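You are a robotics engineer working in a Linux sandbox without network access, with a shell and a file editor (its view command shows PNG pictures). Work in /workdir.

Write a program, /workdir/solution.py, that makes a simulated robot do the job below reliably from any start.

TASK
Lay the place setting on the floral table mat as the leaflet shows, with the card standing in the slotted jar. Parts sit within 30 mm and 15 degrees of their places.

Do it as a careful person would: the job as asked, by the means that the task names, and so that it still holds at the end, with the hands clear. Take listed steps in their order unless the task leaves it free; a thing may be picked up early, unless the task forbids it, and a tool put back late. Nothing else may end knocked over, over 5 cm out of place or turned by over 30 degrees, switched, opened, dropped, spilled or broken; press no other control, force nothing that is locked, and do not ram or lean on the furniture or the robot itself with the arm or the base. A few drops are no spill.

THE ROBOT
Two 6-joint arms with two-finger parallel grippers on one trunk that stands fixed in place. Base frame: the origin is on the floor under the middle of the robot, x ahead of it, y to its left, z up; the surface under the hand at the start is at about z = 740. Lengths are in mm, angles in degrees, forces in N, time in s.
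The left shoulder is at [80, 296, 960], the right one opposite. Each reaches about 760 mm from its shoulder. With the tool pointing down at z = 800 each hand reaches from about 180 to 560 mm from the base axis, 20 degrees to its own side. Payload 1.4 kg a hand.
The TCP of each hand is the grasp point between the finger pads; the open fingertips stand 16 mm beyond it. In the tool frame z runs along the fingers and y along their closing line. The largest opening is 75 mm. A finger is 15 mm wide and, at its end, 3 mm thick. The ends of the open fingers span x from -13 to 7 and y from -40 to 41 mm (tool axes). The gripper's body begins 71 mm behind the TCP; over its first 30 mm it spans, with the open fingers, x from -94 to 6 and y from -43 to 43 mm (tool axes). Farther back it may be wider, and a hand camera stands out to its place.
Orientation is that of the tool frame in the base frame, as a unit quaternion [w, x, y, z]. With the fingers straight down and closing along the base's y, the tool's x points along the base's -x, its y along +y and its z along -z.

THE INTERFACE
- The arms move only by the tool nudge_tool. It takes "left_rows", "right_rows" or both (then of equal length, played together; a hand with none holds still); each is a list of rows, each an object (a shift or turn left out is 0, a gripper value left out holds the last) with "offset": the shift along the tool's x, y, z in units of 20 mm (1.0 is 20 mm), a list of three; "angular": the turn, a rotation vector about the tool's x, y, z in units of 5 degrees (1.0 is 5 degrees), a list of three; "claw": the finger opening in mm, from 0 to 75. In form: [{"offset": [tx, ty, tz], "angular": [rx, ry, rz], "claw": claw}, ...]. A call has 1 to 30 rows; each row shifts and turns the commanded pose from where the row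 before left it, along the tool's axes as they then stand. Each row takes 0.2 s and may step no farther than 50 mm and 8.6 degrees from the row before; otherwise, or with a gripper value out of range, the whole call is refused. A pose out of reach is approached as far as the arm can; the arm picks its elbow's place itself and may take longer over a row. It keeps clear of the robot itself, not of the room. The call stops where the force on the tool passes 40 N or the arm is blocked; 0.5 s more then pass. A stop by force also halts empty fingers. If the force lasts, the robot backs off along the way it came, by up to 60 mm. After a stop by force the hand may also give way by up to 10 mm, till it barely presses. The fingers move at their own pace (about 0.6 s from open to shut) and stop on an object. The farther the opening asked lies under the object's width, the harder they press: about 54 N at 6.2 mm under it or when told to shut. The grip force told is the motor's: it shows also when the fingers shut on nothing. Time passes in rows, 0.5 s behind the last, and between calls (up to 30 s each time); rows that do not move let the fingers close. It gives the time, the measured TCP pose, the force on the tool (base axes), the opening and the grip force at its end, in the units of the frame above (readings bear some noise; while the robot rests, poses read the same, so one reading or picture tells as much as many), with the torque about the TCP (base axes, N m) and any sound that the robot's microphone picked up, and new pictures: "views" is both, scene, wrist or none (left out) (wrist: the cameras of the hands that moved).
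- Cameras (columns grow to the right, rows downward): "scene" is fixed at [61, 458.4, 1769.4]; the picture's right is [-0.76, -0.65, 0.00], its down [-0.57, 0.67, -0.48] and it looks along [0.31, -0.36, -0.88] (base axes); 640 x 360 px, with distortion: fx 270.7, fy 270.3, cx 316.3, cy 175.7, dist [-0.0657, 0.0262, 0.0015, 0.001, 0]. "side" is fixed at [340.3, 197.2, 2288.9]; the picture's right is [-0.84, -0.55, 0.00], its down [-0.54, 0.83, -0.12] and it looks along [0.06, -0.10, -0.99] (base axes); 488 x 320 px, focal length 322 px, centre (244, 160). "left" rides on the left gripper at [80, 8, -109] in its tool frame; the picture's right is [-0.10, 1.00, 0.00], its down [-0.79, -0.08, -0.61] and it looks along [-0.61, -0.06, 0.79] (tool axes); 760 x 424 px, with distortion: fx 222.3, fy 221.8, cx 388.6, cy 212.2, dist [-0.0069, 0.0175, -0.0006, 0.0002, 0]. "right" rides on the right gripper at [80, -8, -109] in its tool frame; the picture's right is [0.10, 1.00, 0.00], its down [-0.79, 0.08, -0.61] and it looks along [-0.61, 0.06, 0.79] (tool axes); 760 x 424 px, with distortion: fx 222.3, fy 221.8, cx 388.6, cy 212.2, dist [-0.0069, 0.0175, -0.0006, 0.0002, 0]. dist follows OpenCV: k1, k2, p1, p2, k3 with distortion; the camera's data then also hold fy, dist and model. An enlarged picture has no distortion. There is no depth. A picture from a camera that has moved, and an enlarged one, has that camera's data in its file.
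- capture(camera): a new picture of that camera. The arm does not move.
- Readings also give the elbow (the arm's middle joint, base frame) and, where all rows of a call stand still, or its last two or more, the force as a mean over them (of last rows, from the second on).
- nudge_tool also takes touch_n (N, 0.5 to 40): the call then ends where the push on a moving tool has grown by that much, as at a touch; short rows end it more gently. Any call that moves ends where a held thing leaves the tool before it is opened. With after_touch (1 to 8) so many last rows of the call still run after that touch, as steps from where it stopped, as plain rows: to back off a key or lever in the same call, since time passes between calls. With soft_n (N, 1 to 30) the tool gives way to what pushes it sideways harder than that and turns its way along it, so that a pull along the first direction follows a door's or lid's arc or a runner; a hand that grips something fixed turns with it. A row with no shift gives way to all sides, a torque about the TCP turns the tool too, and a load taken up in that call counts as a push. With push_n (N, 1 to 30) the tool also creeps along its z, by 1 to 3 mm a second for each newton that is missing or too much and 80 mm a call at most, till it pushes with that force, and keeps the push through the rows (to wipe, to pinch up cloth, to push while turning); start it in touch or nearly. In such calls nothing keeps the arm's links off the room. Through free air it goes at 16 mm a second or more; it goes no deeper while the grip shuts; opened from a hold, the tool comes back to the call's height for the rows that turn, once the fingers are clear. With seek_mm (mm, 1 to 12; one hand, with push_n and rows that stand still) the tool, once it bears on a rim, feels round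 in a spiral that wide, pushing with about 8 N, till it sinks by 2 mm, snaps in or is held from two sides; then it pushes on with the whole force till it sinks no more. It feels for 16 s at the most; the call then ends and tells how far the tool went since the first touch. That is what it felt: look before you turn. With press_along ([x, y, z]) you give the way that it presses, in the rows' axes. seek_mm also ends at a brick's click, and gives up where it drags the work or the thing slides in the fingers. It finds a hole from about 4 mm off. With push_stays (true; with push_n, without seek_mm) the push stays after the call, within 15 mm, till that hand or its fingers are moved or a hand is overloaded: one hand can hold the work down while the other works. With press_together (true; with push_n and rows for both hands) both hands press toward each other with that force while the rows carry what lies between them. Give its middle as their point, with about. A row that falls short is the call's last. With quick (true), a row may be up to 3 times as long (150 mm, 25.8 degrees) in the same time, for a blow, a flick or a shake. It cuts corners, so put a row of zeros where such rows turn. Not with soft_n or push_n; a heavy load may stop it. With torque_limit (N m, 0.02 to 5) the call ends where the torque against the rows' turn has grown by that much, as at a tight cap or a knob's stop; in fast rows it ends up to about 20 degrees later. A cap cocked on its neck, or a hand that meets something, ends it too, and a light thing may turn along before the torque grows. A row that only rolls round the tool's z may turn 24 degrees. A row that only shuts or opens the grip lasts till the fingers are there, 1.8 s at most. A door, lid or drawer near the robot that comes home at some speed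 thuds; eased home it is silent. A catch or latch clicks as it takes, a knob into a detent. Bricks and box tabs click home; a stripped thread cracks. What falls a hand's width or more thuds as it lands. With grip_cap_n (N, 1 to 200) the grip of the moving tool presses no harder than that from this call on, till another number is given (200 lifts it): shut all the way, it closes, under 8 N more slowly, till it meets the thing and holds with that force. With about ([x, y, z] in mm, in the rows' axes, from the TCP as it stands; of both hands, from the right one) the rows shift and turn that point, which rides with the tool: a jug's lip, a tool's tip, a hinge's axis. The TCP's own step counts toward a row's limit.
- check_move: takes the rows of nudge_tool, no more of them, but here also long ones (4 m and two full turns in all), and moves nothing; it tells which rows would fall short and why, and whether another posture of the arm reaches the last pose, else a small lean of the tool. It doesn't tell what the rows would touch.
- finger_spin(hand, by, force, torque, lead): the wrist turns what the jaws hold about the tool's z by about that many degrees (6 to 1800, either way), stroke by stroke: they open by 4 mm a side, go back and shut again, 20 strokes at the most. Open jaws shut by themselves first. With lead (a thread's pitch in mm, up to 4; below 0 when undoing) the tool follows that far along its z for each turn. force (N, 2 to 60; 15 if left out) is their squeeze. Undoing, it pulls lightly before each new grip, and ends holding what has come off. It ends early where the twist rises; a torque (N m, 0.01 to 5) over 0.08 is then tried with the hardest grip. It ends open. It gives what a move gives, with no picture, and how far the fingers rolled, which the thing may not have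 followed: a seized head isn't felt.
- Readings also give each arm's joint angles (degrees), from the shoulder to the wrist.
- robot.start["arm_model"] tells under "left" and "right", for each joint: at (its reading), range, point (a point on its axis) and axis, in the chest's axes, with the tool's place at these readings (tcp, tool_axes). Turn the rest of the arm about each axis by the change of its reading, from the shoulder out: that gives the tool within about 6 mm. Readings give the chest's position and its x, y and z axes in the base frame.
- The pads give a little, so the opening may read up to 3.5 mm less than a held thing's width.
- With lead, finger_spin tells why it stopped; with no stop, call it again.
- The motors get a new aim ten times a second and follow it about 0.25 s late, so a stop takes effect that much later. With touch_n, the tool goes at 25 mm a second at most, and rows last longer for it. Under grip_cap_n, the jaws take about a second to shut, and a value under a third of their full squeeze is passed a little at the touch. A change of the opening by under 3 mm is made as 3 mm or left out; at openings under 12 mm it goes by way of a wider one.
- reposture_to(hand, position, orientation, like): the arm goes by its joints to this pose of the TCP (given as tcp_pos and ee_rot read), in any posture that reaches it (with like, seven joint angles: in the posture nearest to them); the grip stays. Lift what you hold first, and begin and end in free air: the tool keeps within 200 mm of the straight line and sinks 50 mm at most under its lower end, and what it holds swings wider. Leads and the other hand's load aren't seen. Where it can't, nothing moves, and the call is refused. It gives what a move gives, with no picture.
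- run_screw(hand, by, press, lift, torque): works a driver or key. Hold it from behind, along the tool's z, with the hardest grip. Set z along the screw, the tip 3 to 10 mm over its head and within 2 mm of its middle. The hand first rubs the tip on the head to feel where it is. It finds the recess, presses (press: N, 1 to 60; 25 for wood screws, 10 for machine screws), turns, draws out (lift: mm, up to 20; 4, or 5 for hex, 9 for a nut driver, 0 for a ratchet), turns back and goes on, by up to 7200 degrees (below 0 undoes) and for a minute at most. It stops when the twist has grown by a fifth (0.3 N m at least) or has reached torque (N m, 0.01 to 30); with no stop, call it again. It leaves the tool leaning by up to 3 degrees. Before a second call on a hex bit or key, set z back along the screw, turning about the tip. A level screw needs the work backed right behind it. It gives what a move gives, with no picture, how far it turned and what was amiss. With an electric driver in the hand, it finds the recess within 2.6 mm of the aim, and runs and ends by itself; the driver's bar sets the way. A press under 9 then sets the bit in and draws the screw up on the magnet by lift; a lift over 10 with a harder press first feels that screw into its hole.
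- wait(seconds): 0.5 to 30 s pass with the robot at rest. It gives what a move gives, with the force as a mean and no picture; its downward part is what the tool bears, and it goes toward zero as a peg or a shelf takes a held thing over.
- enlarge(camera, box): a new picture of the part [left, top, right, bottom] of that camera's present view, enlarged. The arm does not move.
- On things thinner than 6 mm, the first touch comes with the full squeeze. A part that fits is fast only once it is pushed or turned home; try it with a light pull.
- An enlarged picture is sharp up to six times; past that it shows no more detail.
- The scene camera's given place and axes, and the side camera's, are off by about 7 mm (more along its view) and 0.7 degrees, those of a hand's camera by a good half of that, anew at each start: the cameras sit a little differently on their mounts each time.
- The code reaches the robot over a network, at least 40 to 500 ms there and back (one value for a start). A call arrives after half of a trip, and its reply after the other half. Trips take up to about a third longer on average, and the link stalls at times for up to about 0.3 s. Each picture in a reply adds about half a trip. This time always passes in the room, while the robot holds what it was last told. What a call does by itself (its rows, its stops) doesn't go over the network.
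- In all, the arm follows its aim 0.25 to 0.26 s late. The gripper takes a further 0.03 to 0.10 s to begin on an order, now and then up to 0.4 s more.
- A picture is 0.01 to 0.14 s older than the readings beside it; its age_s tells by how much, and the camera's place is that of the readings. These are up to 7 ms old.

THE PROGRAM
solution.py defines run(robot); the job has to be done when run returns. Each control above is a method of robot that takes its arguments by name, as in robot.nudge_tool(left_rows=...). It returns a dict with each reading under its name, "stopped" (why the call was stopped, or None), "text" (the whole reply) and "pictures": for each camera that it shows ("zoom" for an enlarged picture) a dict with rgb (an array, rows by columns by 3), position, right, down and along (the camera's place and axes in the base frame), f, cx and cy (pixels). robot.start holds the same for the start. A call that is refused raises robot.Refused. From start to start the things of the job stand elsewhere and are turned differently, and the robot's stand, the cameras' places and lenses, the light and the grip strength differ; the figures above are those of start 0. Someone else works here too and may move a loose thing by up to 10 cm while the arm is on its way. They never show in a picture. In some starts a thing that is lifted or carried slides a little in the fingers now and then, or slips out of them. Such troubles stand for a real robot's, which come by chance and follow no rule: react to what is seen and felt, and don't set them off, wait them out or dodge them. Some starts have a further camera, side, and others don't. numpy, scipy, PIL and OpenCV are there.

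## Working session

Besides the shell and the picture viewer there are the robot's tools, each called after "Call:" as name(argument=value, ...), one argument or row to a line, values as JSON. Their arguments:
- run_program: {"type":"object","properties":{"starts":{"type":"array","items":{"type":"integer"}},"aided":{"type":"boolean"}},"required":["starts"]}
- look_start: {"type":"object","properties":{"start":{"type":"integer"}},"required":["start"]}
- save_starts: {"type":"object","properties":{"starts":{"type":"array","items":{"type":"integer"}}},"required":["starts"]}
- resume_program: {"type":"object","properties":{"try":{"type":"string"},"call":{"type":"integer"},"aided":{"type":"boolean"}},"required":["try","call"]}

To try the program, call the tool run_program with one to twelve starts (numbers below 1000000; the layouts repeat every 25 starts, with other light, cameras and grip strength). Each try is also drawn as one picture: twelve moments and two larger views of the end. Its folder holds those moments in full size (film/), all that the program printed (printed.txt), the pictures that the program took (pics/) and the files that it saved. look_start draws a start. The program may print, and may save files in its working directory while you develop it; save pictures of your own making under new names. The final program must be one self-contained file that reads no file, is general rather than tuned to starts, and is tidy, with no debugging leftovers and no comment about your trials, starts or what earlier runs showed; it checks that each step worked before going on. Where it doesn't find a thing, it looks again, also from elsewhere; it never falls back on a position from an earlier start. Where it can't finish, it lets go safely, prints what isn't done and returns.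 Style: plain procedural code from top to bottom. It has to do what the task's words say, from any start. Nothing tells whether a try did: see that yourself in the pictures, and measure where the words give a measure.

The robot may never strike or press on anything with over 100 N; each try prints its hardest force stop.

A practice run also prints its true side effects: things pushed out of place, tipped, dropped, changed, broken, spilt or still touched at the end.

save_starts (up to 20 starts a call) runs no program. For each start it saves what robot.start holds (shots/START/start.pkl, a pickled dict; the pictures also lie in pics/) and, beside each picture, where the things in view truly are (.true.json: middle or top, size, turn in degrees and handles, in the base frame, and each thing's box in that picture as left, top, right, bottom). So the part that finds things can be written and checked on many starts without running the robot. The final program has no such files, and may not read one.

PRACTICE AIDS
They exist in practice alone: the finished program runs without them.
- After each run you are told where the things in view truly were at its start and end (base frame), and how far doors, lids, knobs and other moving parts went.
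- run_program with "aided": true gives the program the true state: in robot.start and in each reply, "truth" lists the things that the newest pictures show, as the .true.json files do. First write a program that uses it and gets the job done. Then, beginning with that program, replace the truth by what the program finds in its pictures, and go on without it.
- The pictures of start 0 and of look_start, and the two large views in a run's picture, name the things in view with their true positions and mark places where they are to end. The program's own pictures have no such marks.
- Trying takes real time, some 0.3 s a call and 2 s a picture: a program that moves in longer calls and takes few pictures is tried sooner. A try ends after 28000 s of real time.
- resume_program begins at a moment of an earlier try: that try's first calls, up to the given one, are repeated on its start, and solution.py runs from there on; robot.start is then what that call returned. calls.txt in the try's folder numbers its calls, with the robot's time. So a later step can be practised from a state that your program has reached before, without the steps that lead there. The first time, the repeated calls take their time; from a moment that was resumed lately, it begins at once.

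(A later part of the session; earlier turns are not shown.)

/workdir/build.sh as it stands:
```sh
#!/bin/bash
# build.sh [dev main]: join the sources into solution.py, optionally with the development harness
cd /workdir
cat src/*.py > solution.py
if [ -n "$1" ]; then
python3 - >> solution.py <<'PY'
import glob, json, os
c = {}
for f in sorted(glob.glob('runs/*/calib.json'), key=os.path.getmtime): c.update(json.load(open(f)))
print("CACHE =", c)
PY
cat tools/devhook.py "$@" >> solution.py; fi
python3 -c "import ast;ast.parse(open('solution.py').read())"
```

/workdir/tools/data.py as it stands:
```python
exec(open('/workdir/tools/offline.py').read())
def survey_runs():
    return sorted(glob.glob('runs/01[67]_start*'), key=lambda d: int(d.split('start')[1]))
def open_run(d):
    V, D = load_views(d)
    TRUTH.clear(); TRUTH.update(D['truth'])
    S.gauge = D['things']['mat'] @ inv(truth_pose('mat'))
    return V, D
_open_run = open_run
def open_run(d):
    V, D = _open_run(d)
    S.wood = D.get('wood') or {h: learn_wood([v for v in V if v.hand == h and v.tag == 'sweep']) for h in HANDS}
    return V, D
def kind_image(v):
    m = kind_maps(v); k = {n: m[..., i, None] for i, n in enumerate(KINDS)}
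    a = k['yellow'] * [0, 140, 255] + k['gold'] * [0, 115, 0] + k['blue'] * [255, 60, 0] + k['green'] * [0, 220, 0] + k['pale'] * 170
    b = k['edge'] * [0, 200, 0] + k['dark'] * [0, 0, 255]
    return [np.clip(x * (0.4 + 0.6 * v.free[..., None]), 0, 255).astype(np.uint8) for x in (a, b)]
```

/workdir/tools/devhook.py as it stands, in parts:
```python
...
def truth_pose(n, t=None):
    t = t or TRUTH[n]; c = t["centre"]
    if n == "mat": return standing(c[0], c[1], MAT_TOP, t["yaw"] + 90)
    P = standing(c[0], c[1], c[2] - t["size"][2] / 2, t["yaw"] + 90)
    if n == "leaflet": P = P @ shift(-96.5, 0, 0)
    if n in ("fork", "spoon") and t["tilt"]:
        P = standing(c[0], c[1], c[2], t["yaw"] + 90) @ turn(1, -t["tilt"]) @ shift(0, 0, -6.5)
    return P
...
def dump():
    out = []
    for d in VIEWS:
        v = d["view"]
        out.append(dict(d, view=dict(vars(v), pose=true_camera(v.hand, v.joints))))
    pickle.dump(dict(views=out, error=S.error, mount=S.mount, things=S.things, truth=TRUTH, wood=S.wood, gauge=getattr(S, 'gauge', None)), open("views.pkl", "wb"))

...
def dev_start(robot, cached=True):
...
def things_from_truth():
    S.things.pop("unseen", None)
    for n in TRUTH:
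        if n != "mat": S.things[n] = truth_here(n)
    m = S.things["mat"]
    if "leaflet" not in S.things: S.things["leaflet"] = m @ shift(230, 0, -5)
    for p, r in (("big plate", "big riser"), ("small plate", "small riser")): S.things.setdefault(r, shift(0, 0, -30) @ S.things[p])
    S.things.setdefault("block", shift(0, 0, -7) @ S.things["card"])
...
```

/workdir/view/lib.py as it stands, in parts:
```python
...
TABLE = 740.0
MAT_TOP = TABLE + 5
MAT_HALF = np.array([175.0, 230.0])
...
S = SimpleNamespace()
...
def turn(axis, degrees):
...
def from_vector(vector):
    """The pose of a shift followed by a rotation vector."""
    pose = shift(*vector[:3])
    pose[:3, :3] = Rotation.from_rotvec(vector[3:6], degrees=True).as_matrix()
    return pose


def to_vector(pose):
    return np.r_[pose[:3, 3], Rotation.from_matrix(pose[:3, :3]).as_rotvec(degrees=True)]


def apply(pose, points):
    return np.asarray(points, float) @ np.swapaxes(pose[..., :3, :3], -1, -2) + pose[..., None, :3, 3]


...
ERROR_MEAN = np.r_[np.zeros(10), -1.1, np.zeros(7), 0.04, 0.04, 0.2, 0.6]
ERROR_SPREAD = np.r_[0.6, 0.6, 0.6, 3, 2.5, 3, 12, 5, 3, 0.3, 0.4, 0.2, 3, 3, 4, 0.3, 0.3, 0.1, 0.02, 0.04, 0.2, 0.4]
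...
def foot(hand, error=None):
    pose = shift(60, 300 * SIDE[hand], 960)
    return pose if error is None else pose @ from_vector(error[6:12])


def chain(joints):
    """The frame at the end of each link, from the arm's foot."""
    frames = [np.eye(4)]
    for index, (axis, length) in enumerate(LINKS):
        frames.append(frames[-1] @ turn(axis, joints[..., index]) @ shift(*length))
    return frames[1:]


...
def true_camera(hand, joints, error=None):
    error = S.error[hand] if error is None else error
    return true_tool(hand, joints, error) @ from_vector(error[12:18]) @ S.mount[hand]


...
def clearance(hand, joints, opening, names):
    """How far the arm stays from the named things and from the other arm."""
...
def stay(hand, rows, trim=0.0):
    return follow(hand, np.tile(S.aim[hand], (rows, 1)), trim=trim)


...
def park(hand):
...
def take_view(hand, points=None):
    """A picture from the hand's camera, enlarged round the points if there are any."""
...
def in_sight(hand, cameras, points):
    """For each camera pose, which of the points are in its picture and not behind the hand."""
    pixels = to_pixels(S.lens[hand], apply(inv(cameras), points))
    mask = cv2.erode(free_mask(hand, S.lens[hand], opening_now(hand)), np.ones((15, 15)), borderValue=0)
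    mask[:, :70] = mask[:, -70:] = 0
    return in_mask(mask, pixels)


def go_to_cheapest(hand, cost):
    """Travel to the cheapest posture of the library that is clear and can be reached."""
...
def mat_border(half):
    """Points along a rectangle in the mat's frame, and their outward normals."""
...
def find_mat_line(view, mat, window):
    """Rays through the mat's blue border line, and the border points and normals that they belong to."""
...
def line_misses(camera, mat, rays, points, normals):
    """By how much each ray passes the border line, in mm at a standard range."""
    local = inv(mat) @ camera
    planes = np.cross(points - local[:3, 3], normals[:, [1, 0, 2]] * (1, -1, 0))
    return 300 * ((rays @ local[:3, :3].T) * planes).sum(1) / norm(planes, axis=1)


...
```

```bash
cd /workdir; cat > /tmp/a.py <<'E'
exec(open('/workdir/tools/offline.py').read())
np.set_printoptions(precision=2)
S.load=None
for run in ('022_start72','022_start67','022_start71','020_start43','022_start41'):
    R=[r for r in pickle.load(open(f'runs/{run}/viewerr.pkl','rb')) if r['hand']=='left']
    S.error,S.mount=R[0]['error'],R[0]['mount']
    Q=np.array([r['joints'] for r in R]); P=np.array([r['true'] for r in R])
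    rays=np.array([apply(inv(r['pose']),[r['seen']])[0] for r in R]); rays/=norm(rays,axis=1,keepdims=True)
    def miss(e):
        l=apply(inv(true_camera('left',Q,e)),P[:,None])[:,0]
        return l-rays*(l*rays).sum(1,keepdims=True)
    e0=S.error['left']
    x=least_squares(lambda e:np.r_[miss(e).ravel()/1.5,(e-ERROR_MEAN)/ERROR_SPREAD/2],e0,loss='soft_l1').x
    print(run,np.percentile(norm(miss(e0),axis=1),[50,90,100]),np.percentile(norm(miss(x),axis=1),[50,90,100])); print(e0);print(x)
    m=norm(miss(x),axis=1)
    for i in np.argsort(-m)[:4]: print('   ',R[i]['call'],R[i]['tag'],m[i].round(1),Q[i].round(),R[i]['before'][:70])
E
python3 /tmp/a.py; sed -n 1,12p runs/022_start72/calls.txt | cut -c1-300
```

```text
022_start72 [ 4.28  9.82 20.07] [ 1.59  3.27 22.48]
[-0.18  0.27  0.38  5.26 -0.74  3.34  2.41 -0.17 -1.43  0.35 -0.78 -0.02 -2.33  3.1  -1.39 -0.37 -0.16  0.    0.04  0.04  0.17  0.65]
[-0.01  4.01 -0.88  7.73 -0.77  3.63 -0.43 -2.14 -6.29 -0.43 -2.62 -0.    1.25  2.99 -4.3  -0.56 -0.42  0.    0.05 -0.54  1.09  0.84]
    482 card 22.5 [-11.  60.  56.  23. -58.  36.] #481 t1760 l n9 [627.7 344.8 901. ] miss [  0.4  -2.  -13.1] q [-11.  
    157 card 10.3 [  0.  59.  31.  54. -30.  17.] #156 t500 l n14 [623.4 401.4 951.2] miss [-2.1  0.8 -2.6] q [  0.  59.
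    439 card 10.2 [  1.  59.  32.  54. -30.  18.] #438 t1628 l n20 [619.8 402.4 946.5] miss [-5.8  1.8 -7.3] q [  1.  59
    423 card 9.9 [  0.  59.  31.  53. -30.  18.] #422 t1574 l n19 [624.4 401.6 951.2] miss [-1.1  1.  -2.6] q [  1.  59
022_start67 [ 2.14  5.68 11.6 ] [1.15 2.71 6.51]
[ -0.2   -0.09   0.18  -5.66   0.66  -0.51 -13.44   2.05   1.85   0.05  -1.17  -0.02  -3.22   0.65   6.29  -0.18   0.1   -0.     0.05   0.05   0.1    0.64]
[ -0.41   1.45  -0.99  -5.14   0.66  -0.69 -16.02   4.74   3.41  -0.42  -2.11  -0.05  -4.15  -0.62   7.66  -0.14   0.03  -0.     0.11  -0.01   0.16   0.21]
    345 card 6.5 [-29.  69.  34.  79. -40.  96.] #344 t987 l n10 [578.4 167.6 883.9] miss [-3.8 -0.1 -4.2] q [-29.  69.
    873 small plate 4.8 [-32.  24.  92.  53.  24. 103.] #872 t2601 l n9 [415.3  36.1 925. ] miss [-3.2  5.  -3.6] q [-32.  24.
    1180 small plate 4.3 [-32.  25.  90.  53.  24. 103.] #1179 t3569 l n9 [417.6  33.6 927.6] miss [-0.9  2.5 -1. ] q [-32.  24
    76 fork 3.2 [  9.  36.  96.  13. -45.  47.] #75 t260 l n10 [506.4 512.  915.3] miss [-0.9  0.7 -0.9] q [  9.  36. 
022_start71 [1.83 4.17 8.95] [0.7  1.97 4.77]
[ 0.24  0.14  0.16 -1.16  1.27  1.42 -2.4   1.64 -1.28  0.12 -0.93  0.03 -5.71 -1.57  3.75  0.4   0.05  0.    0.05  0.05  0.17  0.59]
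[ 0.51  0.02 -0.03 -0.97  1.45  1.67 -4.66  3.37  0.75 -0.33 -0.87  0.05 -6.64 -0.72  6.65  0.75 -0.14  0.    0.05  0.04  0.15  0.64]
    232 glance jar 4.8 [-19.  50.  76.  25.  -5.  -8.] #231 t690 l n2 [566.5 130.9 804.2] miss [0.9 0.1 0.3] q [-19.  50.  76
    196 fork 2.6 [  8.  30. 110.  47.  13. -68.] #195 t596 l n15 [378.5 267.4 814.6] miss [-0.1 -0.4 -0.9] q [  8.  30.
    144 glance spoon 2.1 [ -8.  37. 100.  55.  -1.  -0.] #143 t449 l n13 [353.8 261.5 805.8] miss [ 0.9 -1.  -0.4] q [ -8.  37.
    247 card 1.8 [-4. 42. 58. 68.  8. 45.] #246 t720 l n12 [526.  272.6 926. ] miss [ 1.3  0.2 -0.8] q [-4. 42. 5
020_start43 [2.26 4.09 6.02] [0.84 2.08 2.53]
[-0.01  0.32  0.39  2.48  2.13 -0.8  16.5  -0.37  1.15 -0.02 -1.25 -0.   -0.36 -1.39  2.08  0.07  0.05  0.    0.04  0.06  0.24  0.49]
[-0.16  1.04  0.05  2.75  1.87 -1.   19.14 -1.7   1.59  0.07 -1.31 -0.02  0.9  -1.35 -0.14  0.13  0.06  0.    0.06  0.02  0.12  0.61]
    69 big plate 2.5 [ -5.  18.  87.  84. -11.  71.] #68 t208 l n8 [370.5 340.8 983.2] miss [ 0.7 -0.3 -1. ] q [ -5.  18.  
    190 fork 2.2 [-35.  23.  94.  56.  10. -15.] #189 t491 l n4 [328.6  64.7 909.1] miss [-0.1 -0.9 -0. ] q [-35.  23. 
    135 spoon 2.2 [ -2.  55.  54.  46. -38.  33.] #134 t355 l n10 [602.1 401.1 890.6] miss [ 2.7 -0.9  0.9] q [ -2.  56.
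    63 spoon 1.6 [   3.   54.   37.   82.  -17. -103.] #62 t187 l n25 [582.8 331.8 927.1] miss [ 1.4 -1.  -0.4] q [   3.   54
022_start41 [2.43 6.13 8.81] [1.05 2.88 7.23]
[ -0.13   0.09   0.48  -6.71   0.61   0.82 -12.29  -0.82   2.04   0.31  -1.11  -0.01  -0.78   1.98  -1.69   0.28  -0.08  -0.     0.05   0.04   0.24   0.52]
[ -0.22   1.68  -1.2   -5.05   0.49   1.13 -13.77   1.81   2.04  -0.24  -1.78  -0.03   0.07   2.73   1.21   0.34  -0.46  -0.     0.07  -0.05   0.21   0.56]
    258 jar 7.2 [  3.  66.  36.  60. -21.  91.] #257 t855 l n1 [646.1 423.2 879.2] miss [ 1.1 -0.7 -0. ] q [  3.  67. 
    34 spoon 5.4 [ -7.  61.  34.  34. -31.  63.] #33 t119 l n23 [ 713.6  331.6 1000.7] miss [-0.2  1.3 -1.7] q [ -7.  6
    281 glance card 3.5 [  8.  62.  54.  55.  28. -99.] #280 t934 l n2 [613.4 258.4 838.6] miss [ 0.2 -0.2  1.1] q [   8.   62
    129 spoon 2.9 [   0.   67.   36.   62.   -1. -106.] #128 t425 l n6 [660.  257.3 844.4] miss [-1.9  0.8 -2. ] q [  -0.   67
1 2.9 s nudge_tool
2 6.7 s nudge_tool
3 13.5 s nudge_tool
4 13.7 s capture
5 19.2 s nudge_tool
6 19.5 s capture
7 27.8 s nudge_tool
8 28.9 s nudge_tool
9 29.2 s capture
10 33.5 s nudge_tool
11 33.7 s capture
12 41.5 s nudge_tool
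```

```bash
cd /workdir; cat > /tmp/a.py <<'E'
exec(open('/workdir/tools/offline.py').read())
np.set_printoptions(precision=2)
S.load=None
L0=LINKS
def cam(Q,e,x):
    global LINKS
    LINKS=((2,(20+x[0],0,0)),(1,(0,0,264+x[1])),(1,(-60,0,245+x[2])),(1,(x[3],0,74+x[4])),L0[4],L0[5])
    J=Q.copy(); b=np.radians(Q[:,2]-13.76)
    J[:,2]+=x[5]/np.sin(b); J[:,1]-=x[5]/np.sin(b)/2; J[:,3]-=x[5]/np.sin(b)/2
    J[:,1]+=x[6]*(Q[:,1]-40)/100; J[:,2]+=x[7]*(Q[:,2]-80)/100; J[:,3]+=x[8]*(Q[:,3]-40)/100
    c=true_camera('left',J,e); LINKS=L0
    return c
for run in ('022_start72','022_start67','022_start41'):
    R=[r for r in pickle.load(open(f'runs/{run}/viewerr.pkl','rb')) if r['hand']=='left' and r['call']!=482]
    S.error,S.mount=R[0]['error'],R[0]['mount']
    Q=np.array([r['joints'] for r in R]); P=np.array([r['true'] for r in R])
    rays=np.array([apply(inv(r['pose']),[r['seen']])[0] for r in R]); rays/=norm(rays,axis=1,keepdims=True)
    def miss(e):
        l=apply(inv(cam(Q,e[:22],e[22:])),P[:,None])[:,0]
        return l-rays*(l*rays).sum(1,keepdims=True)
    e0=np.r_[S.error['left'],np.zeros(9)]
    print(run); print(e0[:22])
    for name,free in (('base',[]),('j23',[1,2]),('radial',[22]),('len',[23,24]),('wrist',[25,26]),('1/sin',[27]),('gain',[28,29,30]),('sag',[18,19,20,21])):
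        sp=np.r_[ERROR_SPREAD,np.full(9,1e-3)]; sp[free]=20
        r=least_squares(lambda e:np.r_[miss(e).ravel()/1.0,(e-np.r_[ERROR_MEAN,np.zeros(9)])/sp],e0,x_scale=sp); x=r.x
        print('  ',name,round(r.cost),np.percentile(norm(miss(x),axis=1),[50,90,100]),x[free],x[[1,2,3,6,8,10]])
E
python3 /tmp/a.py
```

```text
022_start72
[-0.18  0.27  0.38  5.26 -0.74  3.34  2.41 -0.17 -1.43  0.35 -0.78 -0.02 -2.33  3.1  -1.39 -0.37 -0.16  0.    0.04  0.04  0.17  0.65]
   base 527 [1.84 3.53 9.6 ] [] [ 3.35 -2.1   7.75 -0.43 -6.74 -2.39]
   j23 490 [1.88 3.57 9.48] [ 5.88 -3.22] [ 5.88 -3.22  7.8  -2.54 -3.85 -3.05]
   radial 494 [1.79 3.45 9.36] [-9.84] [ 2.52 -2.89  7.62  5.9  -5.79 -0.69]
   len 489 [1.85 3.66 9.15] [-3.   -5.77] [ 2.37 -1.65  6.9   5.99 -4.38 -0.75]
   wrist 508 [1.63 3.8  9.36] [ 3.2  -4.73] [ 3.41 -2.29  7.86  1.28 -8.7  -1.98]
   1/sin 217 [1.29 2.6  4.9 ] [8.28] [ 0.97 -4.83  7.52 13.5  -1.45  1.05]
   gain 512 [1.82 3.61 9.45] [ 1.05 -0.59 -0.45] [ 2.51 -1.22  7.64  1.71 -9.28 -1.87]
   sag 415 [1.79 3.94 7.96] [ 0.14 -1.1   1.68  0.97] [  2.28   1.32   8.72  -0.03 -12.05  -2.25]
022_start67
[ -0.2   -0.09   0.18  -5.66   0.66  -0.51 -13.44   2.05   1.85   0.05  -1.17  -0.02  -3.22   0.65   6.29  -0.18   0.1   -0.     0.05   0.05   0.1    0.64]
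   base 127 [1.26 2.68 5.87] [] [  1.59  -1.09  -5.15 -16.31   4.13  -2.02]
   j23 117 [1.25 2.62 5.35] [ 3.2  -1.95] [  3.2   -1.95  -4.91 -17.71   5.93  -2.4 ]
   radial 97 [1.02 2.46 4.43] [-12.62] [ 0.44 -1.84 -5.29 -8.66  2.49 -0.22]
   len 95 [1.07 2.52 4.49] [-2.2  -8.41] [ 0.48 -0.54 -6.14 -9.04  3.46 -0.31]
   wrist 124 [1.29 2.48 5.8 ] [ 0.8  -3.05] [  1.53  -1.14  -5.07 -15.55   1.91  -1.87]
   1/sin 103 [1.09 2.42 3.58] [4.42] [ 0.58 -2.8  -4.42 -9.83  4.23 -0.39]
   gain 109 [1.2  2.59 5.38] [ 1.04 -0.78 -0.07] [  0.51   0.32  -5.72 -13.76   1.14  -1.52]
   sag 110 [1.15 2.78 5.34] [ 0.17 -0.43  0.5  -0.24] [  0.64   0.49  -4.32 -16.34  -1.28  -2.15]
022_start41
[ -0.13   0.09   0.48  -6.71   0.61   0.82 -12.29  -0.82   2.04   0.31  -1.11  -0.01  -0.78   1.98  -1.69   0.28  -0.08  -0.     0.05   0.04   0.24   0.52]
   base 87 [1.22 2.63 6.26] [] [  1.43  -1.39  -4.83 -14.09   0.8   -1.73]
   j23 77 [1.32 2.52 5.66] [ 3.09 -2.25] [  3.09  -2.25  -4.63 -15.92   1.92  -2.24]
   radial 83 [1.27 2.75 5.93] [-4.51] [  1.17  -1.67  -4.93 -11.62   0.58  -1.17]
   len 80 [1.16 2.62 5.92] [-0.56 -5.12] [  1.2   -0.97  -5.71 -11.01   0.96  -1.06]
   wrist 87 [1.22 2.65 6.25] [ 0.12 -0.38] [  1.43  -1.4   -4.82 -13.98   0.6   -1.7 ]
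   1/sin 77 [1.23 2.29 5.14] [3.24] [ 1.12 -2.95 -4.24 -9.42  1.47 -0.76]
   gain 80 [1.28 2.54 6.11] [ 0.98 -0.31  0.27] [  0.86  -0.43  -5.36 -12.76  -0.7   -1.52]
   sag 71 [1.18 2.72 5.5 ] [ 0.13 -0.46  0.68  0.32] [  0.8   -0.26  -3.59 -13.94  -4.81  -1.8 ]
```

```bash
cd /workdir; cat tools/main_cal2.py; cat tools/calviews.py | head -40; python3 - <<'E'
import pickle
s=pickle.load(open('/workdir/shots/0/start.pkl','rb'))
print(s['arm_model']['left'])
E
```

```text
@guarded
def run(robot):
    dev_start(robot)
    hand = max(HANDS, key=lambda h: abs(S.error[h][3]))
    postures = S.library[hand]; cameras = true_camera(hand, postures)
    border = apply(S.things["mat"], mat_border(MAT_HALF)[0][::4])
    share = in_sight(hand, cameras, border).mean(-1)
    steepness = (cameras[:, 2, 3] - MAT_TOP) / norm(cameras[:, :3, 3] - S.things["mat"][:3, 3], axis=1)
    ok = (share > 0.5) & (steepness > 0.45)
    ok[ok] = clearance(hand, postures[ok], 75, S.things) > 20
    used = [S.aim[hand]]; out = []
    for _ in range(45):
        novelty = np.min([norm((postures - old) * [1.5, 1.3, 1, 1.2, 1.2, 0.6], axis=1) for old in used], axis=0)
        if go_to_cheapest(hand, np.where(ok, -novelty, np.inf)):
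            used.append(S.aim[hand]); v = take_view(hand)
            out.append((v.joints, find_mat_line(v, S.things["mat"], 10), S.slack[hand]))
    pickle.dump((hand, S.error[hand], S.mount[hand], S.things["mat"], out), open("cal.pkl", "wb"))
    park(hand)
exec(open('/workdir/tools/data.py').read())
def raw_views(d, limit=26):
    V,D=open_run(d); out=[]
    for f in sorted(glob.glob(d+'/pics/*.json')):
        b=os.path.basename(f)
        if 'true' in b or b.startswith('000') or not ('left' in b or 'right' in b): continue
        hand='left' if 'left' in b else 'right'
        lens=json.load(open(f)); lens['rgb']=cv2.imread(f[:-5]+'.png')[...,::-1]
        joints = solve_joints(inv(foot(hand)) @ given_pose(lens) @ inv(S.mount[hand]))
        v=SimpleNamespace(hand=hand, lens=lens, rgb=lens["rgb"].astype(np.float32), joints=joints, pose=true_camera(hand, joints), free=free_mask(hand, lens, 75),file=b)
        v.line=find_mat_line(v,V[0].things['mat'],8); out.append(v)
        if len(out)>=limit: break
    S.things=dict(V[0].things)
    return out
{'at': [11.84, 7.67, 0.0, 91.52, 80.89, 90.21, 11.9], 'range': [[-148.0, 173.0], [-88.0, 118.0], [0.0, 0.0], [2.0, 175.0], [-88.0, 88.0], [2.0, 178.0], [-118.0, 118.0]], 'point': [[60.0, 300.0, -40.9], [79.6, 295.9, 0.0], [79.6, 295.9, 0.0], [114.0, 288.6, 261.6], [360.1, 237.1, 281.7], [398.7, 229.0, 207.7], [360.0, 237.2, 172.4]], 'axis': [[0.0, 0.0, -1.0], [0.2052, 0.9787, 0.0], [0.0, 0.0, 0.0], [0.2052, 0.9787, 0.0], [0.2052, 0.9787, 0.0], [0.9787, -0.2052, -0.0013], [0.0005, -0.0039, 1.0]], 'slides': [False, False, False, False, False, False, False], 'tcp': [316.0, 237.7, 41.5], 'tool_axes': [[-1.0, -0.001, 0.0005], [-0.001, 1.0, 0.0039], [-0.0005, 0.0039, -1.0]]}
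```

```bash
cd /workdir; cat > tools/main_cal3.py <<'E'
@guarded
def run(robot):
    dev_start(robot); things_from_truth()
    hand = "left"
    rng = np.random.default_rng(1)
    J = rng.uniform([-70, -25, 28, -80, -60, -112], [60, 80, 135, 85, 60, 112], (400000, 6)); J[::2, 2] = rng.uniform(28, 55, 200000)
    tool = (foot(hand) @ chain(J)[-1]); J = J[(tool[:, 2, 3] > TABLE + 90) & (tool[:, 0, 3] > 200) & (tool[:, 2, 2] < -0.2)]
    postures = S.library[hand] = J[:100000]; cameras = true_camera(hand, postures)
    border = apply(S.things["mat"], mat_border(MAT_HALF)[0][::6])
    share = in_sight(hand, cameras, border).mean(-1)
    steepness = (cameras[:, 2, 3] - MAT_TOP) / norm(cameras[:, :3, 3] - S.things["mat"][:3, 3], axis=1)
    ok = (share > 0.6) & (steepness > 0.5)
    ok[ok] = clearance(hand, postures[ok], 75, S.things) > 20
    used = [S.aim[hand]]; out = []
    for i in range(50):
        novelty = np.min([norm((postures - old) * [1.5, 1.3, 1, 1.2, 1.2, 0.6], axis=1) for old in used], axis=0)
        top = (32, 140, 38, 60, 46)[i % 5]
        if go_to_cheapest(hand, np.where(ok & (postures[:, 2] < top), -novelty, np.inf)):
            stay(hand, 5)
            used.append(S.aim[hand]); v = take_view(hand)
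            out.append((v.joints, find_mat_line(v, S.things["mat"], 22), S.slack[hand], S.reading[hand + "_joint angles"], v.lens))
    pickle.dump((hand, S.error[hand], S.mount[hand], S.things["mat"], truth_pose("mat"), out), open("cal.pkl", "wb"))
    park(hand)
E
./build.sh tools/main_cal3.py
```

```text
(no output)
```

Call:
run_program(
  starts=[72,67,43],
  aided=true,
)

```text
start 72: the program ran to its end; ended at 600 s after 253 calls; force stops 0; side effects: none; picture: runs/023_start72/film.png
truly, at the start (base frame, mm): blue-rimmed plate middle [301.0, 375.0, 780.0], turned -97.0 degrees; small lattice plate middle [291.0, -425.0, 780.0], turned -98.0 degrees; blue floral bowl middle [576.0, -366.0, 774.0], turned -178.0 degrees; bamboo fork middle [782.0, 326.0, 746.0], turned -61.0 degrees; bamboo spoon middle [569.0, 373.0, 764.0], turned 176.0 degrees; green glass middle [636.0, -517.0, 790.0], turned 128.0 degrees; slotted jar middle [578.0, 230.0, 761.0], turned -74.0 degrees; green-edged card middle [675.0, 308.0, 774.0], turned -122.0 degrees; plate riser middle [301.0, 375.0, 755.0], turned -97.0 degrees; floral table mat middle [416.0, -50.0, 742.0], turned -90.0 degrees; cutlery rest middle [542.0, 371.0, 749.0], turned -94.0 degrees; card block middle [675.0, 308.0, 750.0], turned -122.0 degrees; plate riser middle [291.0, -425.0, 755.0], turned -98.0 degrees
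truly, at the end (base frame, mm): blue-rimmed plate middle [301.0, 375.0, 780.0], turned -97.0 degrees; small lattice plate middle [291.0, -425.0, 780.0], turned -98.0 degrees; blue floral bowl middle [576.0, -366.0, 774.0], turned -178.0 degrees; bamboo fork middle [782.0, 326.0, 746.0], turned -61.0 degrees; bamboo spoon middle [569.0, 373.0, 764.0], turned 176.0 degrees; green glass middle [636.0, -517.0, 790.0], turned 128.0 degrees; slotted jar middle [578.0, 230.0, 761.0], turned -74.0 degrees; green-edged card middle [675.0, 308.0, 774.0], turned -122.0 degrees; plate riser middle [301.0, 375.0, 755.0], turned -97.0 degrees; plate riser middle [291.0, -425.0, 755.0], turned -98.0 degrees; cutlery rest middle [542.0, 371.0, 749.0], turned -94.0 degrees

start 67: the program ran to its end; ended at 402 s after 165 calls; force stops 0; side effects: none; picture: runs/023_start67/film.png
truly, at the start (base frame, mm): blue-rimmed plate middle [277.0, 394.0, 780.0], turned -77.0 degrees; small lattice plate middle [254.0, -368.0, 780.0], turned -97.0 degrees; blue floral bowl middle [494.0, -313.0, 774.0], turned 89.0 degrees; bamboo fork middle [512.0, 453.0, 764.0], turned 179.0 degrees; bamboo spoon middle [566.0, 453.0, 764.0], turned 179.0 degrees; green glass middle [493.0, -451.0, 790.0], turned -36.0 degrees; slotted jar middle [540.0, 316.0, 761.0], turned -176.0 degrees; green-edged card middle [710.0, 232.0, 774.0], turned -103.0 degrees; plate riser middle [277.0, 394.0, 755.0], turned -77.0 degrees; plate riser middle [254.0, -368.0, 755.0], turned -97.0 degrees; cutlery rest middle [539.0, 450.0, 749.0], turned -91.0 degrees; floral table mat middle [366.0, 0.0, 742.0], turned -90.0 degrees
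truly, at the end (base frame, mm): blue-rimmed plate middle [277.0, 394.0, 780.0], turned -77.0 degrees; small lattice plate middle [254.0, -368.0, 780.0], turned -97.0 degrees; blue floral bowl middle [494.0, -313.0, 774.0], turned 89.0 degrees; bamboo fork middle [512.0, 453.0, 764.0], turned 179.0 degrees; bamboo spoon middle [566.0, 453.0, 764.0], turned 179.0 degrees; green glass middle [493.0, -451.0, 790.0], turned -36.0 degrees; slotted jar middle [540.0, 316.0, 761.0], turned -176.0 degrees; green-edged card middle [710.0, 232.0, 774.0], turned -103.0 degrees; cutlery rest middle [539.0, 450.0, 749.0], turned -91.0 degrees

start 43: the program ran to its end; ended at 385 s after 162 calls; force stops 0; side effects: none; picture: runs/023_start43/film.png
truly, at the start (base frame, mm): blue-rimmed plate middle [325.0, 352.0, 780.0], turned -103.0 degrees; small lattice plate middle [271.0, -479.0, 780.0], turned -122.0 degrees; blue floral bowl middle [535.0, -430.0, 774.0], turned -169.0 degrees; bamboo fork middle [534.0, 382.0, 764.0], turned 177.0 degrees; bamboo spoon middle [588.0, 380.0, 764.0], turned 177.0 degrees; green glass middle [474.0, -619.0, 790.0], turned 150.0 degrees; slotted jar middle [741.0, 327.0, 761.0], turned 118.0 degrees; green-edged card middle [571.0, 217.0, 774.0], turned -94.0 degrees; floral table mat middle [366.0, -100.0, 742.0], turned -90.0 degrees; card block middle [571.0, 217.0, 750.0], turned -94.0 degrees; cutlery rest middle [561.0, 378.0, 749.0], turned -93.0 degrees; place setting leaflet middle [675.0, -91.0, 873.0], turned -86.0 degrees
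truly, at the end (base frame, mm): blue-rimmed plate middle [325.0, 352.0, 780.0], turned -103.0 degrees; small lattice plate middle [271.0, -479.0, 780.0], turned -122.0 degrees; blue floral bowl middle [535.0, -430.0, 774.0], turned -169.0 degrees; bamboo fork middle [534.0, 382.0, 764.0], turned 177.0 degrees; bamboo spoon middle [588.0, 380.0, 764.0], turned 177.0 degrees; green glass middle [474.0, -619.0, 790.0], turned 150.0 degrees; slotted jar middle [741.0, 327.0, 761.0], turned 118.0 degrees; green-edged card middle [571.0, 217.0, 774.0], turned -94.0 degrees; plate riser middle [271.0, -479.0, 755.0], turned -122.0 degrees; cutlery rest middle [561.0, 378.0, 749.0], turned -93.0 degrees; floral table mat middle [366.0, -100.0, 742.0], turned -90.0 degrees; card block middle [571.0, 217.0, 750.0], turned -94.0 degrees
```

```bash
cd /workdir; cat > /tmp/a.py <<'E'
exec(open('/workdir/tools/offline.py').read())
np.set_printoptions(precision=1)
S.load=None
for s in (72,67,43):
    hand,err,mount,mat,T,out=pickle.load(open(f'runs/023_start{s}/cal.pkl','rb'))
    S.error={hand:err}; S.mount={hand:mount}; G=T@inv(mat)
    print(s,len(out),err.round(1),to_vector(G))
    rows=[]
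    for q,line,slack,read,lens in out:
        c0=G@true_camera(hand,q)
        r=least_squares(lambda x:np.r_[line_misses(c0@from_vector(x),T,*line),x/[30,30,30,5,5,5]],np.zeros(6),loss='cauchy',f_scale=0.5)
        c=c0@from_vector(r.x); good=(abs(line_misses(c,T,*line))<1).sum()
        if good<45: continue
        tool=c@inv(from_vector(err[12:18])@mount); t0=c0@inv(from_vector(err[12:18])@mount); tr=foot(hand)@chain(q)[-1]
        sw=turn(2,-q[0])[:3,:3]
        rot=lambda a,b: sw@Rotation.from_matrix(a[:3,:3]@b[:3,:3].T).as_rotvec(degrees=True)
        rows.append((q,sw@(tool-t0)[:3,3],rot(tool,t0),sw@(tool-tr)[:3,3],rot(tool,tr),read,tool))
    rows.sort(key=lambda r:r[0][2])
    pickle.dump(rows,open(f'/tmp/rows{s}.pkl','wb'))
    if s!=43:
        for q,d,a,dr,ar,read,_ in rows: print(' '.join(f'{v:4.0f}' for v in q),'| vs model',' '.join(f'{v:5.1f}' for v in np.r_[d,a]),'| vs read',' '.join(f'{v:5.1f}' for v in np.r_[dr,ar]))
E
python3 /tmp/a.py
```

```text
72 48 [-0.2  0.3  0.4  5.3 -0.7  3.3  2.4 -0.2 -1.4  0.4 -0.8 -0.  -2.3  3.1 -1.4 -0.4 -0.2  0.   0.   0.   0.2  0.6] [14.5  3.2  0.   0.   0.  -0.4]
 -63    1   27   78    9  111 | vs model   2.4   8.3   7.5  -0.6   0.6   0.1 | vs read   7.1  17.8 -19.2   3.6   6.6  -0.9
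 -58   44   29   80   -8   22 | vs model  -0.6   2.8   2.0   0.0   0.3   0.2 | vs read -13.8  18.0 -11.0   2.8   7.5  -3.1
 -45    1   29   84   16  -98 | vs model   3.5  -5.8   1.2   0.4   0.5   0.3 | vs read   6.1   2.9 -26.7   4.5   5.8  -1.1
 -70   10   29   83  -58   55 | vs model   2.4  -2.5   1.9   0.0   0.6   0.2 | vs read   2.9   8.9  -7.2   2.6   9.9  -1.0
 -66   42   30   75  -16 -104 | vs model  -0.5   1.7   1.3  -0.3   0.1   0.1 | vs read -16.8  14.2 -23.9   2.8   7.9  -3.0
 -71   71   30   76  -42   80 | vs model   6.2   4.1   2.1  -0.4   0.5   0.2 | vs read  -4.1  19.5  -5.3   0.9   9.6  -2.9
  -0   -5   31   85    3   74 | vs model  -3.7  -2.7   3.2   0.3  -0.1  -0.2 | vs read   4.3  -2.7 -17.4   4.0   5.4  -1.5
 -59   26   34   84  -47   63 | vs model   6.3   4.6   4.6  -0.4   0.7   0.1 | vs read   5.4  15.5  -4.0   2.0   9.7  -2.1
  -5   30   34   78   47  -91 | vs model   3.3  -5.2   1.2   0.7   0.1   0.0 | vs read   7.3  -6.2 -15.3   3.3   3.6  -1.9
 -21   64   35   67   54 -109 | vs model -10.6   4.9  -0.0  -0.4  -0.1   0.3 | vs read -11.2   9.1 -14.1   1.7   3.4  -2.1
 -47   37   36   71   37  -93 | vs model  -4.6   8.1   0.7  -0.6  -0.2   0.1 | vs read  -9.4  17.8 -22.2   2.6   4.3  -2.3
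 -45   26   37   81   12  -24 | vs model   2.2   2.0  -0.6   0.2   0.1   0.2 | vs read  -7.6  15.4 -17.9   3.5   5.8  -2.7
 -41   33   37   79    5  105 | vs model   5.7   5.6   2.3  -0.3   0.4   0.0 | vs read   0.6  14.1 -14.9   2.6   6.6  -3.2
 -60   16   37   77  -35   99 | vs model   4.5   1.4   3.6  -0.1   0.5   0.0 | vs read   5.7  10.9 -13.0   3.0   9.0  -2.0
 -36   34   38   74   37  -73 | vs model  -4.5   7.4  -1.6  -0.7  -0.2   0.2 | vs read  -7.9  15.9 -21.2   2.4   4.1  -2.3
   5  -11   38   84   53  -96 | vs model  -1.9  -5.8  -0.0   0.8   0.0   0.2 | vs read   9.1  -7.8 -18.4   3.3   2.9  -0.4
  27  -15   39   86   24   81 | vs model  -3.0   0.9   1.8   0.6  -0.3  -0.0 | vs read   3.6  -4.9 -19.3   3.6   4.0  -1.1
  25   43   42   69   59 -104 | vs model   0.3  -4.7   1.9   0.3   0.1  -0.1 | vs read   4.5 -15.3 -10.1   2.0   3.2  -1.9
 -22   -7   43   78   28   93 | vs model   4.3   5.1   5.2  -0.1   0.4  -0.1 | vs read  11.2   9.6 -17.4   3.5   4.8  -1.3
 -16   38   45   79  -17   45 | vs model   3.1   0.5   3.6   0.1   0.2   0.0 | vs read   0.4   5.9  -0.6   2.0   7.3  -3.5
 -43   64   46   60  -21   92 | vs model   3.9   3.1   3.5  -0.1   0.3   0.1 | vs read  -3.9  15.2  -4.7   1.6   8.0  -3.5
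 -24  -12   46   71  -24   68 | vs model  -2.6  -4.2   2.2   0.1   0.1  -0.2 | vs read   6.5   0.9 -15.9   3.8   7.3  -1.0
 -24    6   51   54   42 -110 | vs model  -1.0   4.3  -2.5  -0.4   0.1  -0.1 | vs read   9.2   7.0 -26.8   3.0   3.9  -1.0
 -43   59   52   76   17  -36 | vs model   2.6   1.5   3.4  -0.1   0.2  -0.1 | vs read -10.1  18.1   1.8   1.1   5.3  -4.0
  52  -15   54   84   55   99 | vs model  -2.5  -0.1   3.2   0.0  -0.4   0.1 | vs read   0.0 -11.7 -14.0   1.8   2.7  -0.8
 -65   13   54   80   -9   -7 | vs model  -1.1   3.2   3.2  -0.2   0.2   0.1 | vs read -16.9  19.5 -10.9   2.8   7.4  -3.0
 -27   20   54   76   53  -25 | vs model   0.8   4.3   2.1   0.1   0.1   0.2 | vs read   0.5  12.0 -11.8   2.6   3.6  -1.7
 -16  -22   54   79   19 -101 | vs model  -4.0  -4.2  -2.8   0.3  -0.1   0.1 | vs read   3.2  -0.8 -28.8   4.2   4.5  -1.0
  53  -25  107   63   58  101 | vs model   1.8   0.7   1.7  -0.2  -0.0   0.2 | vs read  -0.6 -12.8 -11.9   1.2   2.9  -1.4
 -63   36  114   -8  -52  111 | vs model   4.8   3.6   1.2  -0.3   0.2  -0.0 | vs read   0.6  18.2 -12.3   2.1   9.5  -2.0
   1    3  119   18   45 -109 | vs model   6.0  -2.8   2.5   0.1   0.7  -0.2 | vs read   8.6  -4.1 -15.0   2.8   4.2  -2.1
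 -40   -6  122   51   10  -77 | vs model   4.3  -2.1   4.3  -0.1   0.2  -0.1 | vs read -10.5  12.8  -5.1   2.1   5.8  -3.8
 -65  -20  124   68  -49  -23 | vs model   1.0  -0.5   1.7  -0.2   0.1   0.2 | vs read -13.4  18.0   3.5   1.3   9.0  -2.5
 -44  -17  125   33   -6   87 | vs model   5.3   4.7   4.6  -0.6   0.5  -0.0 | vs read  -1.1  17.5 -11.8   2.6   7.1  -2.9
 -62   19  128  -17   -3  -87 | vs model   2.1   0.7   0.8  -0.4   0.4  -0.0 | vs read -13.4  17.9 -28.0   3.6   7.2  -2.4
  55    8  134   83   54 -104 | vs model   4.4  -4.1   4.3   0.3  -0.0  -0.2 | vs read   1.5 -19.1  12.6  -0.9   2.5  -2.9
67 50 [ -0.2  -0.1   0.2  -5.7   0.7  -0.5 -13.4   2.1   1.9   0.   -1.2  -0.   -3.2   0.7   6.3  -0.2   0.1  -0.    0.    0.    0.1   0.6] [-10.7   0.3   0.    0.    0.    0.2]
 -30   56   28   82   16 -111 | vs model  -3.2   4.2  -9.4  -0.5   1.0   0.0 | vs read  -7.6  -7.6   2.7  -0.5  -4.4   0.3
 -47   42   29   83   31 -107 | vs model  -4.5   2.2  -4.7  -0.3   0.0   0.0 | vs read  -9.3 -17.7   7.0   0.1  -5.1   0.2
 -15   36   30   83   49 -111 | vs model  -0.9   1.0  -6.3  -0.1   0.3  -0.2 | vs read -18.4  -5.1   9.0  -0.2  -5.1  -0.1
   6   34   31   79   59  111 | vs model  -0.4   0.4  -4.4  -0.1   0.4  -0.2 | vs read -16.0   5.2  15.5  -0.7  -5.0  -0.2
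  -2   -2   31   75   19   95 | vs model   3.0   0.2   0.8  -0.2   0.2  -0.0 | vs read -26.9  -1.0  29.3  -0.7  -5.7  -0.5
 -41   22   31   81   19 -110 | vs model   2.6   5.0  -2.9  -0.6   0.4   0.1 | vs read  -8.7 -15.1  16.9  -0.4  -5.0   0.0
 -23   17   31   81   31  107 | vs model   3.2   1.6  -1.1  -0.2   0.4   0.2 | vs read -13.7 -10.4  23.1  -0.4  -5.2   0.0
 -53   61   31   84   12  -93 | vs model  -4.1   2.8  -3.1  -0.1   0.1   0.1 | vs read  -0.8 -16.2   0.7   0.4  -5.1   0.5
 -55   48   31   85  -33   89 | vs model   1.5  -3.1  -3.8   0.3   0.3  -0.0 | vs read   1.5 -26.1   3.5   0.2  -5.2   0.0
 -60   52   31   86  -12  109 | vs model  -4.7   1.3  -2.2   0.0  -0.3   0.3 | vs read   0.1 -22.0   4.7   0.1  -5.5   0.5
 -70   53   32   78  -48  101 | vs model  -1.2  -2.0  -2.7   0.3  -0.1  -0.0 | vs read   1.7 -28.3   1.9   0.4  -5.4  -0.1
  24   44   32   77   36   85 | vs model  -0.9  -1.8  -1.8   0.1   0.1  -0.1 | vs read  -6.0  10.5  15.3  -0.9  -5.2   0.1
  21   61   33   84   59 -110 | vs model  -1.8  -1.9  -5.4  -0.0   0.4  -0.5 | vs read -13.6  10.0   4.5  -0.7  -4.9  -0.2
   1   57   33   53   53   93 | vs model  -5.1   0.1  -5.2  -0.1   0.3   0.1 | vs read -17.4   2.1  13.9  -0.5  -4.8   0.1
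  -5   50   34   79   17  109 | vs model  -3.9   0.1  -4.7   0.1   0.1   0.1 | vs read  -9.6  -1.1  10.5  -0.4  -5.4   0.5
 -32   48   35   81  -16   97 | vs model  -2.5  -0.7  -3.8   0.3   0.1   0.2 | vs read  -6.8 -14.7   7.7  -0.1  -5.6   0.3
 -10   43   36   74   44  100 | vs model  -2.2  -0.1  -3.8  -0.1   0.3  -0.1 | vs read -12.0  -3.2  13.1  -0.4  -5.0   0.0
  -1   58   37   75   60 -101 | vs model   0.5  -0.7  -5.8   0.1   0.6  -0.3 | vs read -15.0   1.3   4.3  -0.2  -4.7  -0.1
 -20   35   38   85   19 -104 | vs model   4.8   3.1  -4.0  -0.1   0.7   0.1 | vs read  -4.1  -5.5  11.4  -0.3  -4.8   0.3
 -22   17   38   80   -0   70 | vs model   1.3  -0.6   0.5   0.0   0.2   0.3 | vs read -10.4 -12.5  21.7  -0.4  -5.7   0.1
 -55   17   38   83  -31  104 | vs model   3.7  -2.7  -1.1   0.1   0.2   0.1 | vs read  -1.3 -29.0  15.5   0.1  -5.5  -0.2
   4   21   38   69   38   89 | vs model   2.1  -1.9  -0.2   0.0   0.3  -0.1 | vs read -15.1   1.0  24.2  -0.6  -5.2  -0.2
 -24    8   39   86   34  -87 | vs model   0.9  -5.8   0.0   0.5   0.1   0.3 | vs read -17.3 -17.9  18.3   0.4  -5.6   0.1
 -24   70   41   84   53 -100 | vs model  -7.7   1.6  -3.0  -0.1  -0.0  -0.2 | vs read -17.8  -5.8  -0.7   0.2  -5.6   0.1
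 -34   47   42   83   37  -60 | vs model  -2.9   2.5  -2.9  -0.4  -0.1  -0.2 | vs read  -9.1 -11.1   1.9  -0.1  -5.3   0.1
 -62   51   43   80   -3  -61 | vs model   1.2  -0.9  -3.8   0.5   0.0   0.2 | vs read   9.2 -23.5  -2.0   0.9  -5.1   0.6
 -63   32   44   77   13 -105 | vs model   0.3  -0.1  -2.3   0.1   0.1   0.1 | vs read   3.9 -25.7   8.9   0.5  -4.9   0.2
  21   -1   44   73   44   96 | vs model   1.7  -0.9   2.2   0.0   0.2  -0.0 | vs read -20.4  12.1  27.9  -0.9  -5.4  -0.3
  29   38   44   66   60  103 | vs model   2.3  -0.7  -2.9  -0.3   0.4  -0.1 | vs read  -7.1  14.4  15.2  -1.2  -4.7  -0.0
 -35   -8   45   79  -10   87 | vs model   0.7  -0.9   0.9  -0.4  -0.0  -0.0 | vs read -17.8 -20.5  25.4  -0.6  -6.0  -0.5
 -16   44   46   79   21   31 | vs model  -1.3   1.4  -1.3   0.1   0.1   0.2 | vs read  -5.2  -4.9   6.1  -0.1  -5.4   0.5
 -67   -6   50   80  -54   66 | vs model   2.9  -5.1   1.0   0.6  -0.2  -0.0 | vs read  -0.7 -36.1  14.4   1.0  -6.0  -0.7
 -59    3   50   69   -3  105 | vs model   2.2   0.6   1.2  -0.4   0.3   0.1 | vs read  -4.3 -28.3  23.3  -0.3  -5.1  -0.3
 -67   15   53   82  -10 -101 | vs model   1.0  -0.8  -1.0   0.0   0.1   0.2 | vs read   7.0 -29.0  12.9   0.3  -5.1   0.1
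 -19  -23   54   77   35  108 | vs model  -0.9   4.1   5.8  -1.1  -0.1  -0.0 | vs read -29.9  -6.2  31.1  -1.3  -6.0  -0.4
  27   12   55   81   10   71 | vs model   1.7  -0.0  -0.9   0.0  -0.0   0.0 | vs read  -3.4  13.4  15.9  -1.3  -5.8   0.2
  53  -16   55   81   55  100 | vs model   0.9   1.9   2.9  -0.7  -0.4   0.5 | vs read  -9.4  28.9  25.3  -2.1  -5.8   0.3
  -1   21   58   82   14   46 | vs model   0.7  -3.2   3.7   0.5   0.1   0.1 | vs read  -5.3  -3.3  15.8  -0.1  -5.7   0.3
   8   25   60   82   60  -75 | vs model   6.3  -5.0   0.8   0.5   0.6  -0.5 | vs read -10.2   1.2  10.1   0.0  -4.9  -0.4
 -26   15  116   56   -3   97 | vs model  -0.1  -0.3   0.4   0.2   0.4  -0.1 | vs read  -1.3 -10.5   3.8   0.0  -5.9   0.4
 -59   -9  119   22   -7 -111 | vs model   1.1  -0.4  -0.1  -0.1   0.2  -0.2 | vs read  -2.6 -24.3  19.6   0.2  -5.1  -0.4
  -7  -18  121   77   38 -112 | vs model   0.7   1.4  -1.0   0.0  -0.0  -0.3 | vs read  -9.8   0.3   5.7  -0.2  -6.0   0.1
  28   35  121   70   59    5 | vs model   2.7  -1.7  -0.4   0.4   0.2  -0.5 | vs read  -8.9  10.9  -8.5  -0.3  -5.8  -0.1
 -44  -23  124   70  -29  -20 | vs model  -2.1 -12.5  11.0   1.0   0.9   0.1 | vs read  -1.6 -31.3  14.0   0.9  -5.2   0.3
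  -5  -24  124   23   47   95 | vs model   3.1   0.6   0.9  -0.2   0.4  -0.2 | vs read -16.8  -0.8  23.5  -0.6  -5.2  -0.4
 -69   15  127   26  -39  111 | vs model  -1.5   1.7  -1.8   0.3  -0.0   0.1 | vs read   1.4 -21.5   5.4   0.4  -5.6   0.1
  55    8  134   83   55 -105 | vs model   1.8  -0.1  -0.5  -0.2   0.4  -0.7 | vs read  -0.3  21.7  -2.7  -1.2  -5.2  -0.1
 -25    4  134    9   42  -73 | vs model   3.5   0.0  -0.3   0.1   0.3   0.2 | vs read  -9.0  -8.9  12.5   0.2  -5.3   0.2
43 50 [-0.   0.3  0.4  2.5  2.1 -0.8 16.5 -0.4  1.1 -0.  -1.3 -0.  -0.4 -1.4  2.1  0.1  0.   0.   0.   0.1  0.2  0.5] [-3.4  3.7  0.   0.   0.   0.5]
```

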